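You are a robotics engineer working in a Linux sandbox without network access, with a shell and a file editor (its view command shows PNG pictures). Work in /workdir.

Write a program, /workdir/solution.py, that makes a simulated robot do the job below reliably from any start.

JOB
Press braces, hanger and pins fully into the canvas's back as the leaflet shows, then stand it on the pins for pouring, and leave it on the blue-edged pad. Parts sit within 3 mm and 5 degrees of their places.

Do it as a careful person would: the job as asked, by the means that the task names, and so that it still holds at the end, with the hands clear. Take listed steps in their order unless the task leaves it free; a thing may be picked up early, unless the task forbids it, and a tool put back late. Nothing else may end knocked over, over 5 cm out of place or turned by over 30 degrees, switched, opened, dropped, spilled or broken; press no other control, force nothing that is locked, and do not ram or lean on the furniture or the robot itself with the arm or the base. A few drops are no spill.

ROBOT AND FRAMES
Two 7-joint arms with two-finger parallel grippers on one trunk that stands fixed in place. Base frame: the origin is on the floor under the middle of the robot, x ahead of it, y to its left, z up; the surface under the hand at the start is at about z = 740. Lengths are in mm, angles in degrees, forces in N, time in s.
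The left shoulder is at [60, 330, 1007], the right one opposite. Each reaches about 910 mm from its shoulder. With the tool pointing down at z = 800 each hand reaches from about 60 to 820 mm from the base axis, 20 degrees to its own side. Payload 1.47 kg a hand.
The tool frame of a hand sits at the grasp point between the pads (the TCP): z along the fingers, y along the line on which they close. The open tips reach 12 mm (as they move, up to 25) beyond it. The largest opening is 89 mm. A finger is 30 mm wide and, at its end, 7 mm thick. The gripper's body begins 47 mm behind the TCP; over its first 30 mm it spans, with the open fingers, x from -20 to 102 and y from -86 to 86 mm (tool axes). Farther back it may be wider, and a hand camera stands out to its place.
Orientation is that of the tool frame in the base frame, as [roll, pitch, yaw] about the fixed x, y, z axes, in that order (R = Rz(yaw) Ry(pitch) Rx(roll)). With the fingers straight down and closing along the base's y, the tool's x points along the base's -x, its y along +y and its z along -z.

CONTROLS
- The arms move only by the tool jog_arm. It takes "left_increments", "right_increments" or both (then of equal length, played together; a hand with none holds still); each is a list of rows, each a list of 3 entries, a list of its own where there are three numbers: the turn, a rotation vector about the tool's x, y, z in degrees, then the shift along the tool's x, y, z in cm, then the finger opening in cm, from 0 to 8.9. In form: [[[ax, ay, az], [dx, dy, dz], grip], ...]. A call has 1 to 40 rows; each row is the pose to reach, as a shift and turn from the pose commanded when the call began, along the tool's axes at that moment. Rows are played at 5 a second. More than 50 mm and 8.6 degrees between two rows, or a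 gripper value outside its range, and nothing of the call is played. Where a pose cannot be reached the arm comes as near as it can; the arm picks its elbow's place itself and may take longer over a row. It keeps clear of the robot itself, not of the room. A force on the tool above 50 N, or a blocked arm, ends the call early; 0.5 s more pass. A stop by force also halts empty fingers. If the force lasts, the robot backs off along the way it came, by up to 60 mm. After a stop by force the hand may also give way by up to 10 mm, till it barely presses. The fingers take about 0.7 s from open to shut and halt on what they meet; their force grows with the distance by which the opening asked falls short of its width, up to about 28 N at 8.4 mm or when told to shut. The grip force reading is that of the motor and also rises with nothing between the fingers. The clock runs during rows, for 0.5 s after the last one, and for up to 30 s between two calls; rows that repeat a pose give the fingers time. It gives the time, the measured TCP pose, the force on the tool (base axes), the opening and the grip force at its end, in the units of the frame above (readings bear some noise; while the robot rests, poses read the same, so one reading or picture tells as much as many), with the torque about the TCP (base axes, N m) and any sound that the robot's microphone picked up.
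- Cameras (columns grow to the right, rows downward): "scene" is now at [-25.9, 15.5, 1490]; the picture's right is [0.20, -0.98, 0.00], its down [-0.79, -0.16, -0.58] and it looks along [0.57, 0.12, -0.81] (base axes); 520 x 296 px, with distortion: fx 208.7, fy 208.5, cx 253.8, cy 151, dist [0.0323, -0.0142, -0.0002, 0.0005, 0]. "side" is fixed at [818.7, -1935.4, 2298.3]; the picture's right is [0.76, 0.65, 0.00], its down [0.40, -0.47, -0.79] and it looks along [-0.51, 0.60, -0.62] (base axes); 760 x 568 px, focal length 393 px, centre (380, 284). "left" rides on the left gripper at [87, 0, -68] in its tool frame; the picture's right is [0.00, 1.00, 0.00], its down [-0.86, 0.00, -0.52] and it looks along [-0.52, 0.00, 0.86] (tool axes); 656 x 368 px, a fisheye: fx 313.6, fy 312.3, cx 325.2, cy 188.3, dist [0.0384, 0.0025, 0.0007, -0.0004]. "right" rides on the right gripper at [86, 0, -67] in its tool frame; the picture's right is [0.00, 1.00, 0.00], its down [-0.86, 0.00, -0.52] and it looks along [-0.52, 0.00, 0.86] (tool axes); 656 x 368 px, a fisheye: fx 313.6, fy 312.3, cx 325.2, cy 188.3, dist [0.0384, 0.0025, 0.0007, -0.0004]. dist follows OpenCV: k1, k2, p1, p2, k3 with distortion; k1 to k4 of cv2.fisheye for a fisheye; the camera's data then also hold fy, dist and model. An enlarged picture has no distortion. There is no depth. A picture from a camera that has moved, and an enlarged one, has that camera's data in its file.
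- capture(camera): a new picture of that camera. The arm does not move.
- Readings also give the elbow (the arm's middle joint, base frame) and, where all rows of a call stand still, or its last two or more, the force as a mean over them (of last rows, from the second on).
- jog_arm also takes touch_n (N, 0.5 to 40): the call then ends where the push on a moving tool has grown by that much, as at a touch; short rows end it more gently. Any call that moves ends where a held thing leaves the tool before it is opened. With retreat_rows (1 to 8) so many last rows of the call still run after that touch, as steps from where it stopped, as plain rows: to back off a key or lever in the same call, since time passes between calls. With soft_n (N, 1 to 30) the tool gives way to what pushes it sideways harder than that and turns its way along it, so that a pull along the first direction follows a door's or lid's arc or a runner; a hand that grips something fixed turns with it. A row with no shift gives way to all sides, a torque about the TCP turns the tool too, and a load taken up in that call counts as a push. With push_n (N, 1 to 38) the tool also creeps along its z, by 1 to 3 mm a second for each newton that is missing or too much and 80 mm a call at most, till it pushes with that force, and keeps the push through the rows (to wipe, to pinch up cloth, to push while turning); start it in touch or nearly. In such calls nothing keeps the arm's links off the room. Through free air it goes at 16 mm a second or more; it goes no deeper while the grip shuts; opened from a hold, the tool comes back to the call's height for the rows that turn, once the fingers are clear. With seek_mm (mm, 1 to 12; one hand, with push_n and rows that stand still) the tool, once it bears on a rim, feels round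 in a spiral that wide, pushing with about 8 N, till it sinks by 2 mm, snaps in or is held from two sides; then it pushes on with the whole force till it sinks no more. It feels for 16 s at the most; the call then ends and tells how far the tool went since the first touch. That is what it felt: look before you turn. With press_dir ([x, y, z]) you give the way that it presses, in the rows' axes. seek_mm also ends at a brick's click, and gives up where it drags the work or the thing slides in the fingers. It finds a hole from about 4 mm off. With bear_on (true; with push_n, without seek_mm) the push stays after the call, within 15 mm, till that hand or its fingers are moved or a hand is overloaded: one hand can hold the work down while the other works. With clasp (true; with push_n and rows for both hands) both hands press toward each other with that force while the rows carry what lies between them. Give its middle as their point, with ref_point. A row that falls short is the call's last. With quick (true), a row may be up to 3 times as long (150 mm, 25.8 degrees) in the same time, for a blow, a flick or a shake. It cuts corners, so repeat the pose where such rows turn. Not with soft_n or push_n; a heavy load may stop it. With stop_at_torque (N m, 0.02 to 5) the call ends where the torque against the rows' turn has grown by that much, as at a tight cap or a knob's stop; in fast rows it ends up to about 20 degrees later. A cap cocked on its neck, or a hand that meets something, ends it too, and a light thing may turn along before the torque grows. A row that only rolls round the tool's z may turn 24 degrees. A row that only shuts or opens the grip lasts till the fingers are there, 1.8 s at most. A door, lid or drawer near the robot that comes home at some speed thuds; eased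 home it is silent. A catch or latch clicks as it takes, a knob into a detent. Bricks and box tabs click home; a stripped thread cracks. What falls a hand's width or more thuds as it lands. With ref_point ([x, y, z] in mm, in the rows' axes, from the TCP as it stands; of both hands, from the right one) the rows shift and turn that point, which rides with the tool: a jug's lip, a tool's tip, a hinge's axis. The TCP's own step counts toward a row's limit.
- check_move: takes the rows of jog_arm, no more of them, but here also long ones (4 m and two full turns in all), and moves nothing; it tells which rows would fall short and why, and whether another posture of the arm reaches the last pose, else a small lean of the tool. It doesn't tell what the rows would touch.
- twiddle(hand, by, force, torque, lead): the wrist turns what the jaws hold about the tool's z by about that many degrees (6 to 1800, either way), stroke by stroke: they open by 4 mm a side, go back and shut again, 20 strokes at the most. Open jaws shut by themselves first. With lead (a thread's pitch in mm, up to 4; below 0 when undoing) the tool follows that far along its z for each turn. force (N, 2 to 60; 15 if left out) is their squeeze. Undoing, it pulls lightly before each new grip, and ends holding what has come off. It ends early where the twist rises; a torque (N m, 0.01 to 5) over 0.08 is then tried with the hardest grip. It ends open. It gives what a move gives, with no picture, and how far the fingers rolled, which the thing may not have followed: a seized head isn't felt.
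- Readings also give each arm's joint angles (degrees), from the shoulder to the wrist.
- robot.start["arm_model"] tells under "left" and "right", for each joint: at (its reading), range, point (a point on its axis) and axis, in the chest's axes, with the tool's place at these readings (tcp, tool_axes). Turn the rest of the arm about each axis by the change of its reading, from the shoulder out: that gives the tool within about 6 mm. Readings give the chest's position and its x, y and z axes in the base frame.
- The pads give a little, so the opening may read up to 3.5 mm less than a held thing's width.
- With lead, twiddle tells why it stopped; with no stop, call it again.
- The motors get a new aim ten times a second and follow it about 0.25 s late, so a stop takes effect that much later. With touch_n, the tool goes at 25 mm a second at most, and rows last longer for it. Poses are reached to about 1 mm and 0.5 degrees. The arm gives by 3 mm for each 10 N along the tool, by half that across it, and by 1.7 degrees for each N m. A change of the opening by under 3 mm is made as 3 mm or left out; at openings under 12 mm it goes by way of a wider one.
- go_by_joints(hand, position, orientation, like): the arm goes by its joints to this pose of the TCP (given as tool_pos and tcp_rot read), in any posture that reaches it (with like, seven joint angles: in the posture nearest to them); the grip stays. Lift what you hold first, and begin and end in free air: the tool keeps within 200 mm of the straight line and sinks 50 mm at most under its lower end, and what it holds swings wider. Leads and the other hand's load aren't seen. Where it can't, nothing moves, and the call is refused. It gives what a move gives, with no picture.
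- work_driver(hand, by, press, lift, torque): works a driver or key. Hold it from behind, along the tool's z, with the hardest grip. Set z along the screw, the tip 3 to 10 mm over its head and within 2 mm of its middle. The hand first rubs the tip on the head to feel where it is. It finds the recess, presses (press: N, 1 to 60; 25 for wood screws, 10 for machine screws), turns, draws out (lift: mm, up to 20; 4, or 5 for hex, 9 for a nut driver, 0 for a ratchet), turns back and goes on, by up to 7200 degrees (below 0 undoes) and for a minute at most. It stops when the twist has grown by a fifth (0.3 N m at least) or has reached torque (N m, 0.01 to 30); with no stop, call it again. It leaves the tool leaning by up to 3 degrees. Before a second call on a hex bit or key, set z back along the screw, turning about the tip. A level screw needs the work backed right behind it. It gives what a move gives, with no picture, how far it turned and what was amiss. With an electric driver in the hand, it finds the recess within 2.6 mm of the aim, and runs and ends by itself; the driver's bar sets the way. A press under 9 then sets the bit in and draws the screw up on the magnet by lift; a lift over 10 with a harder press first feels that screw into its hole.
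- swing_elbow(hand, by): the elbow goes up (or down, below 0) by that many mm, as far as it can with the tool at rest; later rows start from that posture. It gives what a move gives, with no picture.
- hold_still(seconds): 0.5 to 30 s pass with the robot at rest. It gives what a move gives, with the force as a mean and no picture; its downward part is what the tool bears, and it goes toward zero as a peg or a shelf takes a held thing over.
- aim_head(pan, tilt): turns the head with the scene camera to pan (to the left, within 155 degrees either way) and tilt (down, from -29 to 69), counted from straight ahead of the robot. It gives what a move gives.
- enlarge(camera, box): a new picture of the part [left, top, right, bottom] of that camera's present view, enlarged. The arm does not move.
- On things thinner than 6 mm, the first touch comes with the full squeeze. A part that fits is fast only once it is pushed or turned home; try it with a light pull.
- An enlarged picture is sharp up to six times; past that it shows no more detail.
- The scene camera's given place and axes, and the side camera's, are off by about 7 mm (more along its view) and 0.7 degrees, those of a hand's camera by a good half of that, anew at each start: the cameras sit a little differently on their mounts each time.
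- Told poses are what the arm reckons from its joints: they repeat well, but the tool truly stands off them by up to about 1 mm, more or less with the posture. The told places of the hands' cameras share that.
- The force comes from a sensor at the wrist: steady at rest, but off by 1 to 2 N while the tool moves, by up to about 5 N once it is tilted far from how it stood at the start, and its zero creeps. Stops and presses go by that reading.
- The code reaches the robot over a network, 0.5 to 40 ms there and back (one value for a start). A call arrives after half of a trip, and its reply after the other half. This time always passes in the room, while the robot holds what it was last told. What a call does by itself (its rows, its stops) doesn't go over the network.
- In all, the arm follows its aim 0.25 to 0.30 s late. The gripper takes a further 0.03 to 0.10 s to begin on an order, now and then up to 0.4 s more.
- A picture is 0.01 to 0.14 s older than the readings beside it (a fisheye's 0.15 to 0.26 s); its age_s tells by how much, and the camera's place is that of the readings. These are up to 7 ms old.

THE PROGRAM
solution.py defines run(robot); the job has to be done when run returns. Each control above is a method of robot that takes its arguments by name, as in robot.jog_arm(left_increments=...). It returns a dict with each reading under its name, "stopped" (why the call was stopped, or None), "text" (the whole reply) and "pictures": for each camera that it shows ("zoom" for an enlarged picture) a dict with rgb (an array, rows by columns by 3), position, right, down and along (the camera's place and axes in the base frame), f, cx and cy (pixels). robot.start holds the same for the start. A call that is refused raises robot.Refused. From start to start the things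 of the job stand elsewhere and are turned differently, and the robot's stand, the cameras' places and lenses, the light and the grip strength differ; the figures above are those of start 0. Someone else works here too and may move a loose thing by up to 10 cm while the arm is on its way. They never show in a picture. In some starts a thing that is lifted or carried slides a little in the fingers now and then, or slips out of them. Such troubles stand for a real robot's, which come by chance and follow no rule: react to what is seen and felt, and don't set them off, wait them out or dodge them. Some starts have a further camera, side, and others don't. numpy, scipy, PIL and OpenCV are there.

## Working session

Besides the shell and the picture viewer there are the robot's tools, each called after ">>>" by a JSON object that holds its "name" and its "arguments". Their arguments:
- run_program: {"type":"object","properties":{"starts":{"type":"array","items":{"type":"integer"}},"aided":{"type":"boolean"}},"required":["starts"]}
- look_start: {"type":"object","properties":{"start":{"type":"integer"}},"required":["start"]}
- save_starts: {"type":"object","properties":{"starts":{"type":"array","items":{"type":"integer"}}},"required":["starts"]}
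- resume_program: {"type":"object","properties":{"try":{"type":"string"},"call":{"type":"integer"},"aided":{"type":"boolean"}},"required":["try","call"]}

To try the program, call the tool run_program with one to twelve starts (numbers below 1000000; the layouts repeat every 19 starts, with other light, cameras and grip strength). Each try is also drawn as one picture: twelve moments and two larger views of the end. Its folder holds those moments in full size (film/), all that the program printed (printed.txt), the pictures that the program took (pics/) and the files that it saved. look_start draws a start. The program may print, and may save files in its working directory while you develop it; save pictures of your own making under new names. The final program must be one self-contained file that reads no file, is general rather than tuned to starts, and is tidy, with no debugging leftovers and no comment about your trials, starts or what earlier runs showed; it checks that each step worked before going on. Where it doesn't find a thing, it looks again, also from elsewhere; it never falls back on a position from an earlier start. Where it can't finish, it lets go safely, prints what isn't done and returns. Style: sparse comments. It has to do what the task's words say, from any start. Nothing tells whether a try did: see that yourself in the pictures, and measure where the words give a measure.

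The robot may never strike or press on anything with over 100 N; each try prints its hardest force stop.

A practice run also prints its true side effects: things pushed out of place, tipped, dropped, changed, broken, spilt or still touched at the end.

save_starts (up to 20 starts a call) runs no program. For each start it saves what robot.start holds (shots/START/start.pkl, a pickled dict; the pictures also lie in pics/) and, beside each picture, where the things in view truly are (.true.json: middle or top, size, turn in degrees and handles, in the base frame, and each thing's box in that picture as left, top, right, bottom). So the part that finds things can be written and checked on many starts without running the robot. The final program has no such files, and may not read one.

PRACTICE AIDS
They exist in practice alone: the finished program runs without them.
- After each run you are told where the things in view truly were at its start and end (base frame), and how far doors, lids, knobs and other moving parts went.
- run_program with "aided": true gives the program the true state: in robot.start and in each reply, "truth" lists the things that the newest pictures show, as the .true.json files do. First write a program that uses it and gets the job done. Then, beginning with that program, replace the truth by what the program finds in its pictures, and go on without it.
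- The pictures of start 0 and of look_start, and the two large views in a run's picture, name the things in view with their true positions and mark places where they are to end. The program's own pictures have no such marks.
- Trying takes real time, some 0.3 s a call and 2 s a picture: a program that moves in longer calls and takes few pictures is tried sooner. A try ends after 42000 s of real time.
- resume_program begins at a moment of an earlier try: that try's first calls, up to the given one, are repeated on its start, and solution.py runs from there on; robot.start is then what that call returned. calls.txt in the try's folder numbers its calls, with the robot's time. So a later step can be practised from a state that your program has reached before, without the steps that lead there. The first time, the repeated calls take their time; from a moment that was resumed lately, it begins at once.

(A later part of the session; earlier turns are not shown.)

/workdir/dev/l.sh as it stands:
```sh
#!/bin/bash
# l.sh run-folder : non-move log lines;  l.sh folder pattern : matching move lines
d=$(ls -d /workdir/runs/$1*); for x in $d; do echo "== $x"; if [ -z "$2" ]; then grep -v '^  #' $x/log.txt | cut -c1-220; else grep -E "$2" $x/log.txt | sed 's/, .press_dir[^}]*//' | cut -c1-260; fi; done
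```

```bash
cd /workdir && dev/l.sh 032 'TROUBLE|STATE|crowded|REFUSED|heard.*(thud|crack)|force on the tool|stopped|blocked' | cut -c1-330
```

```text
== /workdir/runs/032_start0
STATE 41 1 clock 47.80
STATE 80 2 clock 92.80
STATE 97 3 clock 115.40
STATE 108 4 clock 130.00
STATE 133 5 clock 168.80
  #173 221s jog l [483.5, 175.6, 783.7] [-179.9, 0.0, -20.0] F [0.3, -0.2, 1.4] g 0.00 q [17, 15, 3, 133, -2, 33, 1] {'touch_n': 4} stopped in row 6 (left hand): the force on the tool changed by as much as was asked; the commanded pose now lies on the row's li
STATE 178 6 clock 228.80
  #223 290s jog l [483.0, 147.1, 783.8] [179.8, 0.1, -23.6] F [-0.2, -0.2, 1.3] g 0.00 q [22, 16, 1, 130, 0, 34, 0] {'touch_n': 4} stopped in row 5 (left hand): the force on the tool changed by as much as was asked; the commanded pose now lies on the row's lin
STATE 228 7 clock 297.90
  #309 398s jog l [356.7, 146.9, 792.0] [-179.7, 0.1, -71.4] F [0.4, -0.3, 0.8] g 0.00 q [22, -2, 10, 154, 0, 29, -40] {'touch_n': 4} stopped in row 5 (left hand): the force on the tool changed by as much as was asked; the commanded pose now lies on the row's 
STATE 313 8 clock 403.40
  #359 457s jog r [590.5, 3.1, 797.9] [179.0, -65.2, -44.2] F [1.9, -0.4, 0.7] g 22.80 q [82, 64, -45, 86, -30, 56, 119] {'touch_n': 3} stopped in row 4 (right hand): the force on the tool changed by as much as was asked; the commanded pose now lies on the row
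  #374 478s jog r [604.5, -11.2, 819.5] [179.8, -0.2, 30.8] F [0.6, 0.2, 0.1] g 0.00 q [26, 40, 6, 85, -5, 55, 2] {'touch_n': 4} stopped in row 5 (right hand): the force on the tool changed by as much as was asked; the commanded pose now lies on the row's line
STATE 381 9 clock 489.20
TROUBLE fitting the second pin the pin is not where it was call 443
TROUBLE fitting the second pin the pin is not where it was call 479
TROUBLE fitting the second pin the pin is not where it was call 513
TROUBLE fitting the second pin the pin is not where it was call 548
TROUBLE fitting the second pin the pin is not where it was call 582
TROUBLE fitting the second pin the pin is not where it was call 616
TROUBLE fitting the second pin the pin is not where it was call 651
TROUBLE fitting the second pin the pin is not where it was call 686
== /workdir/runs/032_start1
STATE 47 1 clock 53.70
STATE 88 2 clock 102.70
STATE 105 3 clock 127.70
STATE 116 4 clock 141.70
STATE 139 5 clock 180.20
  #181 235s jog l [435.8, 166.9, 783.3] [180.0, 0.0, -23.5] F [0.5, 0.1, 0.7] g 0.00 q [27, 9, -4, 142, 1, 30, -1] {'touch_n': 4} stopped in row 6 (left hand): the force on the tool changed by as much as was asked; the commanded pose now lies on the row's line
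STATE 185 6 clock 239.80
  #209 271s jog l [481.7, 139.4, 777.9] [179.7, 0.5, 0.5] F [-0.1, 0.3, 0.9] g 24.90 q [16, 18, 8, 130, -4, 33, 27] {'touch_n': 4} stopped in row 3 (left hand): the force on the tool changed by as much as was asked; the commanded pose now lies on the row's lin
  #228 302s jog l [437.1, 138.6, 783.3] [-179.9, -0.2, -27.1] F [0.5, -0.2, 0.6] g 0.00 q [23, 11, 4, 139, -2, 30, 1] {'touch_n': 4} stopped in row 5 (left hand): the force on the tool changed by as much as was asked; the commanded pose now lies on the row's l
STATE 233 7 clock 309.50
  #306 409s jog l [309.2, 143.8, 783.1] [-180.0, 0.7, -89.5] F [0.4, -0.2, -0.1] g 21.60 q [29, -7, 9, 161, 1, 26, -53]  stopped in row 3 (left hand): the force on the tool passed its limit at 50 N (the readings are from after the stop); the commanded pose is 
  #316 420s jog l [309.6, 137.0, 791.4] [-179.9, -0.1, -37.8] F [0.2, 0.1, 1.1] g 0.00 q [33, -8, 5, 160, 2, 28, -1] {'touch_n': 4} stopped in row 5 (left hand): the force on the tool changed by as much as was asked; the commanded pose now lies on the row's li
STATE 320 8 clock 425.10
  #366 483s jog r [547.7, -2.9, 799.3] [-180.0, -65.6, -60.2] F [0.4, 0.5, -1.4] g 22.40 q [75, 63, -33, 75, -30, 78, 126] {'touch_n': 3} stopped in row 4 (right hand): the force on the tool changed by as much as was asked; the commanded pose now lies on the r
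  #381 504s jog r [558.8, -19.9, 818.0] [-180.0, 0.1, 31.8] F [0.5, 0.4, 1.3] g 0.00 q [26, 32, 6, 98, -4, 50, 3] {'touch_n': 4} stopped in row 5 (right hand): the force on the tool changed by as much as was asked; the commanded pose now lies on the row's line
STATE 387 9 clock 513.30
  #430 564s jog r [304.2, 280.8, 798.7] [-178.3, -64.6, 58.7] F [0.3, 1.2, -1.2] g 22.40 q [81, 51, -10, 118, 13, -52, 6] {'touch_n': 3} stopped in row 4 (right hand): the force on the tool changed by as much as was asked; the commanded pose now lies on the ro
  #449 590s jog l [311.9, 294.9, 819.2] [179.9, 0.1, 32.5] F [0.2, -0.4, 0.2] g 0.00 q [-98, -60, 80, 150, -114, -69, 146] {'touch_n': 4} stopped in row 5 (left hand): the force on the tool changed by as much as was asked; the commanded pose now lies on the ro
STATE 454 10 clock 597.80
  #501 654s jog r [332.8, -32.8, 797.8] [-179.8, -65.2, 150.2] F [0.1, -0.1, -1.6] g 22.40 q [0, 38, 24, 114, 34, 78, -147] {'touch_n': 3} stopped in row 4 (right hand): the force on the tool changed by as much as was asked; the commanded pose now lies on the 
  #516 675s jog r [315.6, -23.4, 819.3] [179.9, 0.0, 50.0] F [-0.9, 0.3, 2.1] g 0.00 q [46, 2, 5, 143, 0, 36, 0] {'touch_n': 4} stopped in row 4 (right hand): the force on the tool changed by as much as was asked; the commanded pose now lies on the row's line,
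STATE 522 11 clock 685.80
  #603 778s jog r [542.4, 279.7, 799.4] [-177.7, -64.5, 58.1] F [-0.7, 0.5, -0.7] g 22.40 q [32, 66, 24, 88, -12, -31, -16] {'touch_n': 3} stopped in row 4 (right hand): the force on the tool changed by as much as was asked; the commanded pose now lies on the 
  #621 803s jog l [552.0, 296.1, 819.1] [-179.9, -0.1, -4.2] F [0.5, 0.0, 0.2] g 0.00 q [2, 16, 2, 122, -1, 41, 0] {'touch_n': 4} stopped in row 5 (left hand): the force on the tool changed by as much as was asked; the commanded pose now lies on the row's line
STATE 626 12 clock 810.50
  #660 883s jog l [521.4, 125.5, 995.0] [-149.2, -0.2, -79.8] F [0.4, 0.5, -2.3] g 18.00 q [15, -9, 14, 131, -29, 36, -31] {'touch_n': 2.5} stopped in row 4 (left hand): the force on the tool changed by as much as was asked; the commanded pose now lies on the 
STATE 670 13 clock 902.00
== /workdir/runs/032_start2
STATE 41 1 clock 46.70
STATE 77 2 clock 89.90
STATE 93 3 clock 113.00
STATE 108 4 clock 129.10
STATE 133 5 clock 170.30
  #179 232s jog l [506.4, 45.8, 783.3] [179.9, 0.0, -32.4] F [0.7, 0.4, 0.2] g 0.00 q [33, 26, -1, 115, 1, 39, -1] {'touch_n': 4} stopped in row 6 (left hand): the force on the tool changed by as much as was asked; the commanded pose now lies on the row's line
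STATE 183 6 clock 237.20
  #208 271s jog l [550.2, 17.7, 780.7] [-179.8, 0.3, -0.2] F [1.1, 0.9, 0.9] g 24.80 q [28, 35, 6, 100, -4, 45, 35] {'touch_n': 4} stopped in row 3 (left hand): the force on the tool changed by as much as was asked; the commanded pose now lies on the row's lin
  #226 301s jog l [505.6, 17.8, 783.4] [180.0, -0.2, -34.9] F [0.6, 0.5, 0.5] g 0.00 q [36, 28, -1, 111, 0, 40, 0] {'touch_n': 4} stopped in row 6 (left hand): the force on the tool changed by as much as was asked; the commanded pose now lies on the row's line
STATE 231 7 clock 308.70
TROUBLE fitting the hanger the hanger is not where it was call 260
  #352 471s jog l [378.6, 19.3, 791.4] [179.9, -0.2, -44.4] F [0.5, 0.5, 0.5] g 0.00 q [47, 13, -3, 134, 1, 33, -1] {'touch_n': 4} stopped in row 6 (left hand): the force on the tool changed by as much as was asked; the commanded pose now lies on the row's lin
STATE 356 8 clock 476.50
  #402 531s jog r [629.5, -158.3, 798.9] [178.8, -63.6, 106.1] F [0.0, -0.1, -0.7] g 22.80 q [-30, 62, 39, 82, 28, 68, -123] {'touch_n': 3} stopped in row 4 (right hand): the force on the tool changed by as much as was asked; the commanded pose now lies on the
  #417 552s jog r [624.2, -141.5, 819.3] [179.7, 0.2, 18.2] F [-0.4, -0.3, -0.4] g 0.00 q [22, 34, -4, 96, 3, 51, -1] {'touch_n': 4} stopped in row 5 (right hand): the force on the tool changed by as much as was asked; the commanded pose now lies on the row's 
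STATE 422 9 clock 560.10
  #465 610s jog r [394.3, 161.4, 799.4] [178.9, -64.1, 120.8] F [-0.5, 0.3, -0.7] g 22.30 q [11, 45, 32, 106, 63, 48, -136] {'touch_n': 3} stopped in row 4 (right hand): the force on the tool changed by as much as was asked; the commanded pose now lies on the 
  #481 634s jog l [384.1, 176.9, 819.2] [-180.0, 0.3, -25.3] F [0.4, 1.3, 0.3] g 0.00 q [22, -5, 3, 151, 0, 35, 0] {'touch_n': 4} stopped in row 4 (left hand): the force on the tool changed by as much as was asked; the commanded pose now lies on the row's line
STATE 486 10 clock 641.80
   REFUSED go_by_joints it found no way there; nothing moved
   REFUSED go_by_joints it found no way there; nothing moved
  #532 696s jog r [377.7, -159.6, 794.9] [178.7, -65.3, 76.3] F [-0.6, 0.3, -0.3] g 22.30 q [-30, 45, 11, 148, -90, -57, -14] {'touch_n': 3} stopped in row 4 (right hand): the force on the tool changed by as much as was asked; the commanded pose now lies on th
TROUBLE fitting the third pin the pin 1 did not snap home call 549
  #592 774s jog r [625.5, -425.5, 819.8] [179.9, 7.8, 94.3] F [-0.2, 0.7, -0.6] g 0.00 q [-11, 29, 4, 104, -13, 46, -92]  stopped in row 2 (right hand): the held thing left the tool; the commanded pose is now the measured one stopped in row 2 (right hand): the
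TROUBLE fitting the third pin the pin slipped in the fingers call 593
   REFUSED go_by_joints it found no way there; nothing moved
  #650 848s jog r [378.2, -157.4, 799.5] [-178.7, -61.5, 74.0] F [-1.4, -0.1, -2.6] g 22.30 q [-28, 40, 10, 149, -90, -54, -9] {'touch_n': 3} stopped in row 4 (right hand): the force on the tool changed by as much as was asked; the commanded pose now lies on t
  #666 872s jog r [382.7, -141.0, 819.2] [180.0, 0.1, 30.2] F [-0.7, 1.1, -0.6] g 0.00 q [27, -3, 3, 148, 0, 35, 0] {'touch_n': 4} stopped in row 5 (right hand): the force on the tool changed by as much as was asked; the commanded pose now lies on the row's li
STATE 671 11 clock 879.60
  #712 930s jog r [613.8, 156.3, 793.2] [-177.8, -68.4, 57.9] F [-0.5, 1.0, -0.5] g 22.30 q [31, 65, -3, 87, -42, -47, 22] {'touch_n': 3} stopped in row 4 (right hand): the force on the tool changed by as much as was asked; the commanded pose now lies on the r
  #729 954s jog l [625.4, 175.3, 822.9] [-180.0, 0.2, -15.3] F [0.8, 0.2, 0.2] g 0.00 q [17, 32, -2, 98, 1, 50, -1] {'touch_n': 4} stopped in row 4 (left hand): the force on the tool changed by as much as was asked; the commanded pose now lies on the row's lin
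STATE 737 12 clock 968.00
  #770 1045s jog l [521.5, -10.5, 994.4] [-149.2, 0.1, -90.4] F [0.8, 0.2, -2.4] g 17.90 q [32, 4, 10, 116, -33, 40, -27] {'touch_n': 2.5} stopped in row 4 (left hand): the force on the tool changed by as much as was asked; the commanded pose now lies on the r
STATE 781 13 clock 1065.10
== /workdir/runs/032_start4
STATE 43 1 clock 48.70
STATE 84 2 clock 95.40
STATE 100 3 clock 116.60
STATE 110 4 clock 128.70
STATE 134 5 clock 171.30
  #157 203s jog l [587.8, 66.2, 782.1] [-179.9, -0.4, -90.9] F [0.0, -0.1, -0.9] g 24.70 q [10, 38, 20, 98, -16, 46, -54] {'touch_n': 4} stopped in row 3 (left hand): the force on the tool changed by as much as was asked; the commanded pose now lies on the row
  #175 233s jog l [589.5, 176.0, 783.9] [-179.8, 0.1, -16.0] F [0.2, 0.1, 0.1] g 0.00 q [14, 30, 2, 109, -2, 42, 2] {'touch_n': 4} stopped in row 6 (left hand): the force on the tool changed by as much as was asked; the commanded pose now lies on the row's lin
STATE 179 6 clock 237.80
  #204 270s jog l [633.5, 146.8, 778.1] [-179.6, -0.2, -1.1] F [0.5, -0.1, 0.5] g 24.70 q [16, 39, 2, 95, -3, 47, 18] {'touch_n': 4} stopped in row 3 (left hand): the force on the tool changed by as much as was asked; the commanded pose now lies on the row's l
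  #222 300s jog l [589.1, 146.9, 783.9] [-179.6, -0.1, -19.3] F [0.5, 0.2, 0.8] g 0.00 q [18, 31, 1, 107, -1, 42, 1] {'touch_n': 4} stopped in row 6 (left hand): the force on the tool changed by as much as was asked; the commanded pose now lies on the row's li
STATE 227 7 clock 308.10
  #294 392s jog l [464.8, 153.8, 788.1] [179.4, 1.0, -90.8] F [0.5, 0.0, -0.4] g 12.00 q [23, 13, 0, 134, -1, 34, -66] {'touch_n': 4} stopped in row 3 (left hand): the force on the tool changed by as much as was asked; the commanded pose now lies on the row's 
  #307 416s jog l [463.3, 149.1, 791.8] [179.9, 0.0, -24.3] F [0.5, 0.1, 1.1] g 0.00 q [28, 12, -4, 134, 2, 33, -1] {'touch_n': 4} stopped in row 6 (left hand): the force on the tool changed by as much as was asked; the commanded pose now lies on the row's lin
STATE 311 8 clock 421.10
  #356 473s jog r [692.6, -22.3, 798.4] [178.6, -65.0, 31.4] F [1.0, 1.1, -0.8] g 22.40 q [18, 55, 7, 108, -6, -47, -5] {'touch_n': 3} stopped in row 4 (right hand): the force on the tool changed by as much as was asked; the commanded pose now lies on the row'
  #372 496s jog r [716.8, -10.5, 821.5] [-180.0, -10.2, 26.0] F [0.6, -0.6, 1.2] g 0.00 q [26, 55, 1, 61, -1, 54, 0] {'touch_n': 4} stopped in row 6 (right hand): the force on the tool changed by as much as was asked; the commanded pose now lies on the row's l
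STATE 379 9 clock 506.30
  #422 559s jog r [459.3, 294.8, 797.6] [-179.6, -66.2, 44.6] F [0.5, 1.1, -1.0] g 22.40 q [75, 62, -14, 95, 25, -39, 2] {'touch_n': 3} stopped in row 4 (right hand): the force on the tool changed by as much as was asked; the commanded pose now lies on the row
  #441 585s jog l [471.7, 308.7, 819.2] [180.0, 0.0, -3.1] F [0.0, -0.6, 0.3] g 0.00 q [-1, 4, 4, 140, 0, 36, 0] {'touch_n': 4} stopped in row 5 (left hand): the force on the tool changed by as much as was asked; the commanded pose now lies on the row's line, 
STATE 446 10 clock 592.40
  #493 647s jog r [462.0, -28.7, 798.7] [179.0, -66.6, 75.4] F [1.1, -0.3, -1.1] g 22.40 q [-7, 49, 15, 132, -69, -56, -5] {'touch_n': 3} stopped in row 4 (right hand): the force on the tool changed by as much as was asked; the commanded pose now lies on the r
  #508 668s jog r [467.7, -9.8, 819.7] [180.0, -0.2, 38.1] F [1.0, -0.8, 0.7] g 0.00 q [35, 20, 4, 117, -2, 43, 1] {'touch_n': 4} stopped in row 5 (right hand): the force on the tool changed by as much as was asked; the commanded pose now lies on the row's lin
  #511 674s jog r [467.0, -9.5, 814.5] [180.0, 0.1, 38.2] F [0.4, -1.1, 1.2] g 0.00 q [35, 21, 4, 116, -2, 43, 1] {'push_n': 30} stopped in row 3 (right hand): the force on the tool passed its limit at 50 N (the readings are from after the stop); the commanded
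STATE 513 11 clock 675.40
  #627 821s jog r [452.6, 225.2, 798.4] [-179.5, -65.3, 29.5] F [0.6, 0.8, 1.4] g 22.40 q [81, 58, -14, 103, 51, -43, -8] {'touch_n': 3} stopped in row 4 (right hand): the force on the tool changed by as much as was asked; the commanded pose now lies on the ro
  #645 845s jog l [466.8, 232.5, 820.3] [179.9, 0.1, -13.0] F [-0.4, 0.6, 0.8] g 0.00 q [10, 4, 4, 139, 0, 37, 1] {'touch_n': 4} stopped in row 4 (left hand): the force on the tool changed by as much as was asked; the commanded pose now lies on the row's line,
STATE 650 12 clock 853.10
  #704 959s jog l [674.2, 99.0, 997.3] [-149.7, -0.2, -91.0] F [-0.7, 0.0, -2.2] g 17.90 q [20, 17, 3, 101, -20, 35, -54] {'touch_n': 2.5} stopped in row 4 (left hand): the force on the tool changed by as much as was asked; the commanded pose now lies on the r
STATE 716 13 clock 980.60
```

```bash
cd /workdir && grep -n -E '^  #(29[0-9]|30[0-9]|31[0-9]) ' runs/032_start1/log.txt | sed 's/, .press_dir[^}]*//' | cut -c1-420; sed -n '/#299 /,/#307 /p' runs/032_start1/log.txt | grep -v '^  #'
```

```text
330:  #290 393s go_ r [299.9, -500.2, 1007.3] [-179.8, 0.0, -35.0] F [0.4, 0.3, 0.3] g 62.70 q [-35, -36, 0, 142, 0, 74, 0]   
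331:  #291 394s jog r [299.9, -499.2, 1007.6] [-179.8, 0.1, -34.9] F [0.5, 0.1, 0.2] g 62.70 q [-35, -37, 0, 142, 0, 74, 0]   
332:  #293 pic {'camera': 'left', 'box': [239, 173, 420, 354]}
335:  #294 396s jog l [429.1, 152.1, 870.8] [135.5, -0.3, 0.3] F [0.5, 0.0, -0.4] g 12.10 q [6, -3, 1, 145, 62, 52, -39]   
336:  #295 398s go_ l [309.7, 177.6, 870.2] [-179.8, 0.4, -89.4] F [0.4, -0.2, -0.3] g 12.10 q [28, -28, 4, 160, 2, 48, -60]   
337:  #296 398s jog l [309.1, 178.3, 827.6] [-179.5, 0.0, -89.2] F [0.2, 0.2, 0.1] g 12.10 q [28, -21, 4, 164, 2, 37, -59]   
338:  #298 pic {'camera': 'left', 'box': [171, 0, 489, 322]}
341:  #299 pic {'camera': 'left', 'box': [238, 175, 420, 357]}
344:  #300 402s jog l [310.6, 143.3, 794.4] [-179.7, 0.6, -89.1] F [0.2, 0.2, -0.1] g 12.10 q [29, -9, 9, 160, 2, 29, -53]   
345:  #301 403s jog l [309.8, 143.1, 794.6] [-179.4, 1.1, -89.1] F [0.4, -0.3, -0.5] g 12.10 q [29, -10, 9, 161, 1, 29, -52]   
346:  #302 403s jog l [310.1, 142.1, 794.4] [-179.5, 0.9, -89.1] F [0.4, 0.0, -0.3] g 12.10 q [29, -9, 9, 160, 1, 29, -52]   
347:  #303 405s jog l [310.4, 143.3, 784.3] [180.0, 0.9, -89.6] F [0.3, -0.2, -0.1] g 12.10 q [29, -7, 9, 160, 1, 27, -53] {'touch_n': 4}  
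349:  #304 406s jog l [310.6, 142.9, 783.0] [-179.8, 0.5, -89.5] F [-0.6, 1.0, 8.5] g 12.10 q [29, -7, 9, 161, 1, 26, -53] {'push_n': 8}  
351:  #305 408s jog l [309.0, 143.6, 783.1] [-179.9, 0.7, -89.5] F [0.2, 0.1, 2.6] g 12.10 q [29, -7, 9, 161, 1, 26, -53] {'push_n': 1}  
352:  #306 409s jog l [309.2, 143.8, 783.1] [-180.0, 0.7, -89.5] F [0.4, -0.2, -0.1] g 21.60 q [29, -7, 9, 161, 1, 26, -53]  stopped in row 3 (left hand): the force on the tool passed its limit at 50 N (the readings are from after the stop); the commanded pose is now the measured one stops so far: 1, the hardest at 50 N | stopped in row 3 (left hand): the force on the tool passed its limit at 50 N (the readings are f
353:  #307 411s jog l [310.0, 143.1, 818.2] [-180.0, 0.7, -89.5] F [0.1, 0.2, -0.4] g 24.40 q [29, -14, 8, 160, 3, 35, -54]   stops so far: 1, the hardest at 50 N
354:  #308 412s jog l [309.1, 143.9, 869.8] [-179.9, 0.6, -89.5] F [0.3, 0.1, -0.2] g 24.40 q [30, -23, 8, 156, 3, 47, -55]   stops so far: 1, the hardest at 50 N
355:  #309 413s go_ l [311.5, 136.9, 869.3] [-179.9, 0.0, -37.7] F [0.3, -0.2, 0.1] g 24.40 q [33, -22, 4, 156, 2, 46, -2]   stops so far: 1, the hardest at 50 N
356:  #310 414s jog l [310.0, 136.1, 831.2] [-179.9, 0.1, -37.8] F [0.1, -0.1, 0.2] g 24.40 q [33, -16, 5, 158, 2, 37, -1]   stops so far: 1, the hardest at 50 N
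357:  #312 416s jog l [310.1, 136.0, 831.1] [-179.9, 0.0, -37.8] F [0.0, 0.0, 0.2] g 0.00 q [33, -16, 5, 158, 2, 37, -2]   stops so far: 1, the hardest at 50 N
358:  #314 pic {'camera': 'left', 'box': [70, 0, 585, 368]}
360:  #315 419s jog l [310.0, 137.7, 803.8] [179.7, 0.3, -37.3] F [0.4, -0.1, 0.0] g 0.00 q [33, -11, 5, 160, 2, 31, -2]   stops so far: 1, the hardest at 50 N
361:  #316 420s jog l [309.6, 137.0, 791.4] [-179.9, -0.1, -37.8] F [0.2, 0.1, 1.1] g 0.00 q [33, -8, 5, 160, 2, 28, -1] {'touch_n': 4} stopped in row 5 (left hand): the force on the tool changed by as much as was asked; the commanded pose now lies on the row's line, as far along as the tool got stops so far: 1, the hardest at 50 N | stopped in row 5 (left hand): the force on the tool changed by as much as was asked;
363:  #317 423s jog l [309.4, 137.2, 790.0] [180.0, -0.6, -37.8] F [-0.9, -0.6, 12.3] g 0.00 q [33, -8, 5, 161, 2, 27, -1] {'push_n': 12}  heard: snap | stops so far: 1, the hardest at 50 N
365:  #318 423s jog l [309.8, 137.3, 794.5] [-179.9, -0.1, -37.8] F [0.0, -0.2, -0.4] g 0.00 q [33, -9, 5, 160, 2, 28, -1]   stops so far: 1, the hardest at 50 N
held hanger <[ 6.2 -0.2 16.5] [179.6   0.8  -0.1]> 0.96
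teeth [0.6143247362308565, 0.018482925688980575]
lay 1.67 [ 0.3 -0.2 -0.1]
pushed 0.41 [-0.6  1.   8.5]
```

```bash
cd /workdir && sed -n '/STATE 486/,/STATE 671/p' runs/032_start2/log.txt | grep -v 'go_ \| pic ' | sed 's/, .press_dir[^}]*//' | cut -c1-250
```

```text
STATE 486 10 clock 641.80
  #487 643s jog l [384.6, 177.9, 869.5] [179.9, -0.2, -24.8] F [0.6, 0.7, -0.4] g 0.00 q [22, -13, 3, 148, 1, 45, 0]   
  #490 647s jog l [300.4, 500.1, 1007.2] [-180.0, 0.1, 35.0] F [0.7, 0.5, -0.6] g 0.00 q [-25, -37, -8, 142, -5, 74, 5]   
  #492 650s jog r [368.8, -355.2, 954.0] [-179.9, -29.0, 61.7] F [-0.7, -0.1, -0.8] g 35.20 q [-17, -36, -6, 155, 29, 61, -98]   
  #493 652s jog r [368.8, -355.1, 953.0] [-179.9, -29.0, 61.7] F [-0.8, 0.2, -0.4] g 88.80 q [-17, -36, -6, 155, 30, 60, -98]   
  #497 657s jog r [597.2, -319.6, 953.7] [179.9, -29.0, 0.9] F [-0.2, 0.4, -0.8] g 88.80 q [-4, -2, 5, 133, 0, 20, 1]   
  #501 660s jog r [472.7, -320.4, 1063.7] [179.9, -29.1, 1.4] F [-0.2, 0.0, -0.5] g 88.80 q [0, -34, 1, 143, 1, 42, -1]   
pin [ 529.38 -387.3   749.71] -168.44 86.89 0.92
pin [ 340.88 -274.73  750.63] -51.58 85.64 0.92
  #505 665s jog r [349.7, -285.8, 840.4] [179.9, 20.6, -51.5] F [-0.5, 0.1, -0.9] g 88.80 q [-5, -12, 3, 151, 20, 56, 36]   
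  #506 666s jog r [349.7, -285.8, 840.5] [180.0, 20.5, -51.5] F [-0.8, 0.1, -0.7] g 31.50 q [-5, -12, 3, 151, 20, 56, 36]   
  #507 667s jog r [349.7, -285.8, 840.5] [180.0, 20.5, -51.5] F [-0.7, 0.0, -0.9] g 31.50 q [-5, -12, 3, 151, 20, 56, 36]   
  #510 669s jog r [349.8, -285.7, 800.2] [-179.7, 21.1, -51.4] F [-0.1, 0.1, -0.5] g 31.50 q [-4, -5, 3, 153, 22, 48, 33]   
take pin [ 340.88 -274.73  750.63] [ 340.99 -275.01  750.2 ] (0.5142926646206184, 0.03793317101279187) 0.92 width 22.40 <[ 349.6 -285.8  770.3] [180.   20.6 -51.6]> 739.93
  #513 671s jog r [350.0, -285.5, 789.9] [179.9, 20.6, -51.5] F [-0.1, 0.5, -0.5] g 31.50 q [-4, -3, 3, 153, 23, 46, 33]   
  #514 672s jog r [349.8, -287.0, 790.3] [179.9, 20.6, -52.0] F [-0.6, 0.5, -0.6] g 31.50 q [-4, -3, 3, 153, 23, 45, 33]   
  #515 674s jog r [350.2, -285.2, 769.4] [179.9, 20.6, -51.5] F [-0.2, 0.2, -0.7] g 31.50 q [-4, 1, 4, 153, 24, 41, 31] {'touch_n': 4}  
  #516 677s jog r [350.1, -285.4, 769.5] [180.0, 20.5, -51.4] F [-0.5, 0.2, -0.8] g 22.30 q [-4, 1, 4, 153, 24, 41, 31]   
  #517 679s jog r [350.0, -285.9, 819.7] [180.0, 20.5, -51.4] F [-0.4, 0.3, -0.9] g 22.30 q [-4, -8, 3, 152, 21, 51, 35]   
held pin <[-20.6  -0.   30.1] [180. -65.   0.]> <[-20.9  -0.1  29.8] [-179.8  -65.7    0. ]> 1.00 22.30
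  #520 681s jog r [349.0, -285.8, 870.4] [179.9, 20.5, -51.4] F [-0.6, 0.3, -0.5] g 22.30 q [-5, -16, 3, 150, 18, 61, 38]   
   REFUSED go_by_joints it found no way there; nothing moved
   REFUSED go_by_joints it found no way there; nothing moved
  #525 689s jog r [355.1, -244.4, 832.4] [179.1, -65.5, 75.9] F [-0.2, 0.4, -0.7] g 22.30 q [-37, 36, 1, 146, -110, -64, -3]   
held pin <[-20.9  -0.1  29.8] [-179.8  -65.7    0. ]> <[-20.2  -0.2  31.2] [-179.5  -65.2   -0.1]> 0.98 22.30
check canvas <[504.4  16.9 758. ] [-0.   0.  89.8]> 0.79 [0.75 0.81]
holes [array([ 0.15,  0.41, -0.03])]
  #529 693s jog r [377.9, -159.8, 809.0] [179.1, -65.0, 75.6] F [-0.6, 0.2, -0.6] g 22.30 q [-30, 41, 11, 150, -90, -57, -12]   
  #530 694s jog r [378.7, -159.8, 810.2] [179.5, -65.5, 75.7] F [-0.3, 0.4, -0.5] g 22.30 q [-30, 42, 11, 149, -91, -57, -11]   
  #531 695s jog r [378.4, -161.0, 809.6] [178.6, -65.3, 76.4] F [-0.8, 0.3, -0.6] g 22.30 q [-31, 41, 11, 149, -91, -57, -12]   
  #532 696s jog r [377.7, -159.6, 794.9] [178.7, -65.3, 76.3] F [-0.6, 0.3, -0.3] g 22.30 q [-30, 45, 11, 148, -90, -57, -14] {'touch_n': 3} stopped in row 4 (right hand): the force on the tool changed by as much as was asked; the commanded pose now 
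lay 5.50 [-0.6  0.3 -0.3] <[ 5.1 -0.6 -1.9] [-0.   0.1 -0.1]>
  #533 698s jog r [377.7, -159.9, 792.7] [178.3, -65.7, 76.7] F [-0.9, -0.3, 7.2] g 22.30 q [-31, 46, 11, 148, -90, -57, -15] {'push_n': 8}  
pushed 3.44 [-0.9 -0.3  7.2] <[ 3.  -0.5 -1.3] [-0.   0.5 -0.3]>
  #534 700s jog r [377.8, -160.0, 793.0] [178.6, -65.5, 76.3] F [-0.4, 0.4, 2.9] g 22.30 q [-30, 45, 11, 148, -90, -57, -15] {'push_n': 1}  
  #535 702s jog r [377.9, -160.3, 792.6] [178.5, -65.5, 76.4] F [-0.4, 0.1, -0.2] g 35.20 q [-31, 45, 11, 148, -90, -57, -15]   
  #536 703s jog r [377.8, -160.0, 837.6] [178.5, -65.4, 76.3] F [-0.3, 0.8, -0.7] g 35.20 q [-31, 35, 12, 151, -93, -58, -6]   
  #537 704s jog r [378.6, -160.2, 870.1] [178.4, -65.4, 76.4] F [-0.4, 0.2, -0.4] g 35.20 q [-31, 28, 13, 152, -95, -60, 1]   
  #542 712s jog r [382.6, -142.0, 852.8] [-179.9, 0.3, 30.2] F [-0.4, 0.3, -0.7] g 35.20 q [28, -8, 3, 146, 1, 42, -1]   
  #543 713s jog r [382.6, -142.1, 853.7] [-179.9, 0.3, 30.2] F [-0.4, 0.8, -0.6] g 0.00 q [28, -8, 3, 146, 1, 42, -1]   
check canvas <[504.2  16.5 758. ] [-0.   0.  89.7]> 0.81 [0.75 0.87]
  #546 716s jog r [382.7, -141.1, 828.0] [-179.9, 0.2, 30.7] F [-0.1, 0.5, -0.5] g 0.00 q [28, -4, 3, 147, 0, 37, -1]   
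  #547 717s jog r [382.9, -141.6, 808.3] [179.8, -0.2, 30.2] F [-0.2, 0.9, -0.6] g 0.00 q [27, -1, 3, 148, 0, 32, 0] {'touch_n': 4}  
  #548 718s jog r [383.6, -141.9, 811.4] [179.8, -0.3, 30.2] F [-0.5, 0.7, -0.5] g 0.00 q [27, -2, 3, 148, 0, 33, 0]   
  #549 719s jog r [382.7, -141.0, 854.3] [-179.9, 0.1, 30.2] F [-0.3, 0.7, -0.5] g 0.00 q [27, -8, 3, 146, 1, 42, 0]   
TROUBLE fitting the third pin the pin 1 did not snap home call 549
  #550 720s jog r [383.6, -140.9, 904.0] [-179.9, 0.1, 30.2] F [-0.4, 1.1, -0.8] g 0.00 q [27, -13, 3, 142, 1, 52, -1]   
  #553 724s jog r [300.0, -499.1, 1007.6] [-179.9, 0.0, -35.0] F [-0.3, 0.8, -0.4] g 0.00 q [-23, -37, -10, 142, -6, 74, 6]   
  #556 728s jog l [465.4, 38.2, 1060.7] [179.9, -29.2, -35.1] F [0.4, 0.7, -0.4] g 0.00 q [25, -17, 10, 130, 4, 38, -3]   
  #557 730s jog l [465.5, 39.4, 1060.7] [179.9, -29.2, -35.1] F [0.3, 0.5, -0.5] g 88.80 q [25, -17, 10, 130, 5, 38, -3]   
canvas 0.75 <[504.2  17.1 758. ] [-0.   0.  89.6]> [np.float64(0.7960072491336677), np.float64(0.13225406920548566)]
back up 1.83
   -> <[504.2  17.1 758. ] [-0.   0.  89.6]> [{'centre': [504.0, 17.0, 749.0], 'yaw': 90.0, 'tilt': 0}]
lay out <[505.1  19.4 758. ] [ 0.   0.  89.9]> 2.49 0.27
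  #562 737s jog l [300.2, 499.9, 1006.9] [179.7, 0.1, 35.0] F [0.4, 0.9, -0.4] g 88.80 q [-24, -37, -9, 142, -5, 74, 5]   
  #564 740s jog r [369.8, -284.5, 952.5] [179.7, -29.2, -58.3] F [0.0, 1.2, -0.7] g 0.00 q [19, -34, 7, 154, -29, 60, 98]   
  #565 742s jog r [369.4, -284.9, 953.2] [179.9, -29.4, -58.4] F [-0.1, 0.9, -0.7] g 88.80 q [19, -35, 8, 155, -29, 60, 98]   
  #569 747s jog r [596.2, -319.7, 953.5] [179.9, -29.1, 1.1] F [-0.3, 0.5, -0.6] g 88.80 q [5, -2, -4, 134, -1, 19, 1]   
  #573 750s jog r [473.0, -319.7, 1063.7] [179.9, -29.1, 1.1] F [-0.2, 0.6, -0.6] g 88.80 q [3, -34, -1, 143, -2, 42, 2]   
pin [ 382.1  -177.48  755.73] -85.27 110.02 0.89
pin [ 529.41 -387.02  750.52] -168.36 86.56 0.91
pin [ 511.24 -382.71  786.92] 46.09 7.41 0.02
  #577 756s jog r [383.1, -190.4, 839.2] [-180.0, 0.0, 94.7] F [-0.2, 0.5, -0.6] g 88.80 q [30, -10, -7, 151, -2, 39, -70]   
  #578 757s jog r [383.1, -190.4, 839.2] [179.9, 0.0, 94.7] F [-0.2, 1.0, -0.8] g 31.50 q [30, -10, -7, 151, -2, 39, -70]   
  #579 758s jog r [383.0, -190.4, 838.2] [179.9, 0.0, 94.7] F [-0.3, 0.6, -0.5] g 31.50 q [30, -10, -7, 151, -2, 38, -70]   
  #582 760s jog r [383.2, -190.0, 799.1] [-179.5, -0.1, 94.7] F [-0.3, 0.9, -0.2] g 31.50 q [30, -3, -7, 152, 0, 31, -71]   
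take pin [ 382.1  -177.48  755.73] [ 382.28 -180.98  750.38] (7.9044518812008215, 7.509496014424956) 0.70 width 22.40 <[ 383.1 -190.1  768.8] [180.    0.   94.7]> 736.17
  #585 762s jog r [382.9, -188.9, 788.4] [180.0, 7.5, 94.7] F [-0.2, 0.8, -0.8] g 31.50 q [31, 0, -5, 150, -13, 33, -58]   
  #586 763s jog r [382.8, -190.7, 789.6] [180.0, 7.4, 94.7] F [-0.2, 0.7, -0.7] g 31.50 q [31, 0, -5, 151, -13, 33, -58]   
  #587 764s jog r [383.7, -189.9, 768.7] [-179.8, 7.7, 94.3] F [-0.5, 0.9, -0.7] g 31.50 q [31, 4, -5, 150, -14, 29, -56] {'touch_n': 4}  
  #588 767s jog r [383.6, -189.9, 768.8] [-179.9, 7.7, 94.3] F [-0.3, 0.8, -0.6] g 22.30 q [31, 4, -5, 150, -14, 29, -56]   
  #589 769s jog r [383.2, -189.5, 818.4] [-179.9, 7.7, 94.3] F [-0.2, 0.9, -0.6] g 22.30 q [31, -5, -4, 149, -12, 39, -58]   
  #590 770s jog r [383.1, -189.7, 870.4] [-179.8, 7.7, 94.3] F [0.0, 0.5, -1.0] g 22.30 q [31, -12, -4, 146, -10, 49, -60]   
  #592 774s jog r [625.5, -425.5, 819.8] [179.9, 7.8, 94.3] F [-0.2, 0.7, -0.6] g 0.00 q [-11, 29, 4, 104, -13, 46, -92]  stopped in row 2 (right hand): the held thing left the tool; the commanded pose is now the measured one stopped in row 2 (right 
TROUBLE fitting the third pin the pin slipped in the fingers call 593
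  #594 778s jog r [625.0, -420.8, 868.3] [180.0, 7.8, 94.3] F [-0.2, 0.7, -0.3] g 0.00 q [-11, 24, 5, 102, -12, 53, -93]   
  #598 783s jog r [300.7, -499.9, 1006.4] [179.8, 0.0, -35.0] F [-0.3, 0.6, -0.8] g 0.00 q [-38, -36, 3, 143, 2, 74, -2]   
  #601 786s jog l [465.1, 39.1, 1061.0] [179.9, -29.0, -35.1] F [0.6, 0.6, -0.7] g 88.80 q [27, -17, 8, 130, 4, 38, -2]   
canvas 0.76 <[504.3  16.9 758. ] [-0.   0.  89.6]> [np.float64(0.8153857278861513), np.float64(0.12281905789203386)]
back up 1.82
   -> <[504.3  16.9 758. ] [-0.   0.  89.6]> [{'centre': [504.0, 17.0, 749.0], 'yaw': 90.0, 'tilt': 0}]
lay out <[505.1  19.4 758. ] [ 0.   0.  89.9]> 2.65 0.28
  #606 793s jog l [300.7, 499.7, 1006.5] [-179.8, -0.1, 35.1] F [0.8, 0.5, -0.4] g 88.80 q [-24, -37, -9, 143, -6, 74, 6]   
  #609 797s jog r [369.3, -285.4, 953.3] [179.8, -28.7, -58.3] F [-0.3, 1.3, -0.6] g 0.00 q [19, -35, 7, 154, -29, 60, 98]   
  #610 799s jog r [369.7, -285.5, 953.1] [179.5, -29.0, -58.2] F [-0.2, 0.8, -0.6] g 88.80 q [19, -35, 7, 154, -29, 60, 98]   
  #614 804s jog r [597.1, -320.0, 953.4] [-179.9, -29.1, 1.1] F [-0.6, 0.9, -0.3] g 88.80 q [5, -2, -4, 133, 0, 19, 0]   
  #618 807s jog r [473.0, -319.5, 1063.6] [-179.9, -29.1, 1.1] F [-0.5, 0.5, -0.2] g 88.80 q [4, -34, -2, 143, -2, 42, 2]   
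pin [ 529.5  -387.28  749.79] -168.64 86.33 0.88
pin [ 634.07 -349.23  749.9 ] -95.84 89.58 0.88
pin [ 511.01 -383.39  786.32] 48.28 7.14 0.04
pin [ 641.05 -362.51  745.75] -25.06 106.64 -0.08
pin [ 640.38 -362.39  753.07] 146.63 98.07 0.05
  #623 815s jog r [633.3, -364.5, 839.1] [-179.9, 24.6, -95.7] F [-0.2, 0.7, -0.3] g 88.80 q [-11, 30, -1, 99, 30, 57, 66]   
  #624 816s jog r [632.8, -364.2, 838.5] [-180.0, 24.6, -95.7] F [-0.5, 0.7, -0.4] g 31.50 q [-11, 30, -1, 99, 30, 57, 66]   
  #625 817s jog r [632.8, -364.2, 838.5] [-180.0, 24.6, -95.7] F [-0.6, 0.6, -0.2] g 31.50 q [-11, 30, -1, 99, 30, 57, 66]   
  #628 820s jog r [633.2, -364.8, 798.9] [-179.9, 24.7, -95.7] F [-0.2, 0.8, -0.5] g 31.50 q [-11, 34, -1, 100, 32, 53, 63]   
take pin [ 634.07 -349.23  749.9 ] [ 633.8  -350.39  750.8 ] (1.226529842074006, 3.573450359332421) 0.93 width 22.40 <[ 632.5 -364.6  768.6] [180.   24.6 -95.8]> 740.65
  #631 822s jog r [632.3, -364.0, 790.3] [-179.7, 21.2, -97.0] F [-0.7, 0.9, -0.6] g 31.50 q [-8, 34, -2, 102, 30, 49, 66]   
  #632 823s jog r [632.4, -364.0, 789.2] [179.7, 21.1, -96.7] F [-0.7, 0.8, -0.7] g 31.50 q [-8, 34, -2, 101, 30, 50, 66]   
  #633 824s jog r [632.2, -364.0, 769.9] [-179.8, 21.2, -96.4] F [-0.5, 0.8, -0.5] g 31.50 q [-8, 36, -2, 101, 30, 48, 65] {'touch_n': 4}  
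  #634 827s jog r [632.2, -364.1, 769.9] [-179.8, 21.2, -96.4] F [-0.3, 0.7, -0.4] g 22.80 q [-8, 36, -2, 101, 30, 48, 65]   
  #635 829s jog r [631.8, -364.3, 819.8] [-179.8, 21.2, -96.4] F [-0.2, 1.2, -0.7] g 22.80 q [-8, 31, -3, 101, 29, 53, 68]   
held pin <[-20.6   0.   30.1] [180. -65.  -0.]> <[-20.5  -0.1  30.3] [-179.9  -64.4    0. ]> 0.99 22.80
  #638 831s jog r [632.2, -364.5, 869.8] [-179.8, 21.1, -96.7] F [-0.3, 1.0, -0.6] g 22.80 q [-8, 26, -4, 99, 27, 59, 71]   
   REFUSED go_by_joints it found no way there; nothing moved
  #643 842s jog r [355.6, -244.4, 833.6] [179.6, -64.4, 75.4] F [-0.7, 0.6, -0.3] g 22.30 q [-36, 35, 1, 147, -110, -63, -2]   
held pin <[-20.5  -0.1  30.3] [-179.9  -64.4    0. ]> <[-20.5   0.5  30.4] [179.6 -61.4  -0. ]> 0.99 22.30
check canvas <[504.2  16.5 758. ] [-0.  -0.  89.7]> 0.74 [0.72 0.78]
holes [array([0.13, 0.47, 0.  ])]
  #647 846s jog r [377.7, -157.7, 810.4] [-179.3, -61.3, 74.4] F [-0.9, 0.4, -0.5] g 22.30 q [-28, 37, 11, 150, -90, -55, -7]   
  #648 846s jog r [378.8, -157.8, 810.6] [-179.2, -61.3, 74.4] F [-0.7, 0.7, -0.3] g 22.30 q [-28, 37, 11, 150, -91, -55, -7]   
  #649 847s jog r [378.6, -157.7, 811.7] [-179.2, -61.3, 74.4] F [-0.6, 0.8, -0.5] g 22.30 q [-28, 37, 11, 150, -91, -55, -7]   
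  #650 848s jog r [378.2, -157.4, 799.5] [-178.7, -61.5, 74.0] F [-1.4, -0.1, -2.6] g 22.30 q [-28, 40, 10, 149, -90, -54, -9] {'touch_n': 3} stopped in row 4 (right hand): the force on the tool changed by as much as was asked; the commanded pose now
lay 9.00 [-1.4 -0.1 -2.6] <[ 7.9 -0.2 -4.2] [0.2 0.1 0.1]>
  #651 851s jog r [377.8, -157.3, 796.1] [-179.0, -62.1, 74.4] F [-0.8, -0.1, 7.9] g 22.30 q [-28, 41, 10, 149, -90, -55, -10] {'push_n': 8}  
pushed 5.78 [-0.8 -0.1  7.9] <[ 4.9 -0.6 -2.6] [ 0.2  0.7 -0.1]>
  #652 853s jog r [377.7, -157.5, 795.6] [-178.8, -62.6, 74.0] F [-0.7, 0.5, 12.7] g 22.30 q [-28, 42, 10, 149, -89, -55, -11] {'push_n': 12}  
pushed 5.43 [-0.7  0.5 12.7] <[ 4.4 -0.7 -2.6] [0.1 1.2 0.1]>
  #653 854s jog r [377.9, -157.1, 795.9] [-178.6, -61.7, 73.7] F [-1.0, 1.1, 2.3] g 22.30 q [-28, 41, 10, 149, -89, -54, -10] {'push_n': 1}  
  #654 856s jog r [378.3, -157.4, 794.5] [-178.5, -61.7, 73.6] F [-0.6, 1.4, -0.5] g 34.70 q [-28, 41, 10, 149, -89, -54, -10]   
  #655 858s jog r [377.7, -157.6, 839.6] [-178.5, -61.6, 73.5] F [-0.9, 1.0, -0.1] g 34.70 q [-28, 31, 11, 151, -93, -56, -1]   
  #656 858s jog r [378.5, -157.2, 870.2] [-178.5, -61.6, 73.5] F [-0.9, 0.7, -0.4] g 34.70 q [-28, 24, 12, 152, -96, -57, 7]   
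  #661 867s jog r [383.0, -141.8, 852.9] [180.0, 0.1, 30.2] F [-0.8, 0.6, -0.5] g 34.70 q [27, -8, 3, 146, 1, 42, 0]   
  #662 868s jog r [382.8, -141.6, 853.0] [180.0, 0.1, 30.2] F [-0.7, 0.7, -0.6] g 0.00 q [27, -8, 3, 146, 1, 42, 0]   
check canvas <[503.9  16.4 758. ] [-0.  -0.  89.6]> 0.83 [0.77 0.89]
  #665 870s jog r [381.9, -141.0, 828.2] [180.0, 0.2, 30.2] F [-0.8, 1.3, -1.2] g 0.00 q [27, -4, 3, 147, 0, 37, 0]   
  #666 872s jog r [382.7, -141.0, 819.2] [180.0, 0.1, 30.2] F [-0.7, 1.1, -0.6] g 0.00 q [27, -3, 3, 148, 0, 35, 0] {'touch_n': 4} stopped in row 5 (right hand): the force on the tool changed by as much as was asked; the commanded pose now lies on th
press right 0 pin 1 [-158.8   120.6    31.75] 5.59
  #667 874s jog r [383.3, -141.6, 818.4] [-179.9, 0.5, 30.3] F [-0.7, 1.0, 12.7] g 0.00 q [27, -2, 3, 147, 0, 35, 0] {'push_n': 12}  
    12 [-0.7  1.  12.7] [1.04 0.02 4.79] 0
  #668 877s jog r [383.4, -141.6, 814.1] [-179.4, 0.3, 30.3] F [-2.4, 1.6, 22.0] g 0.00 q [27, -2, 3, 148, 1, 34, -1] {'push_n': 22}  heard: snap
    22 [-2.4  1.6 22. ] [1.14 0.02 0.49] 1
  #669 878s jog r [382.7, -141.6, 818.5] [-179.4, 1.3, 30.3] F [-0.8, 1.1, -0.3] g 0.00 q [27, -2, 3, 147, 1, 37, -1]   
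  #671 880s jog r [381.8, -141.4, 853.4] [179.8, 0.1, 30.2] F [-0.6, 1.3, -0.9] g 0.00 q [27, -8, 4, 146, 0, 42, 0]   
STATE 671 11 clock 879.60
```

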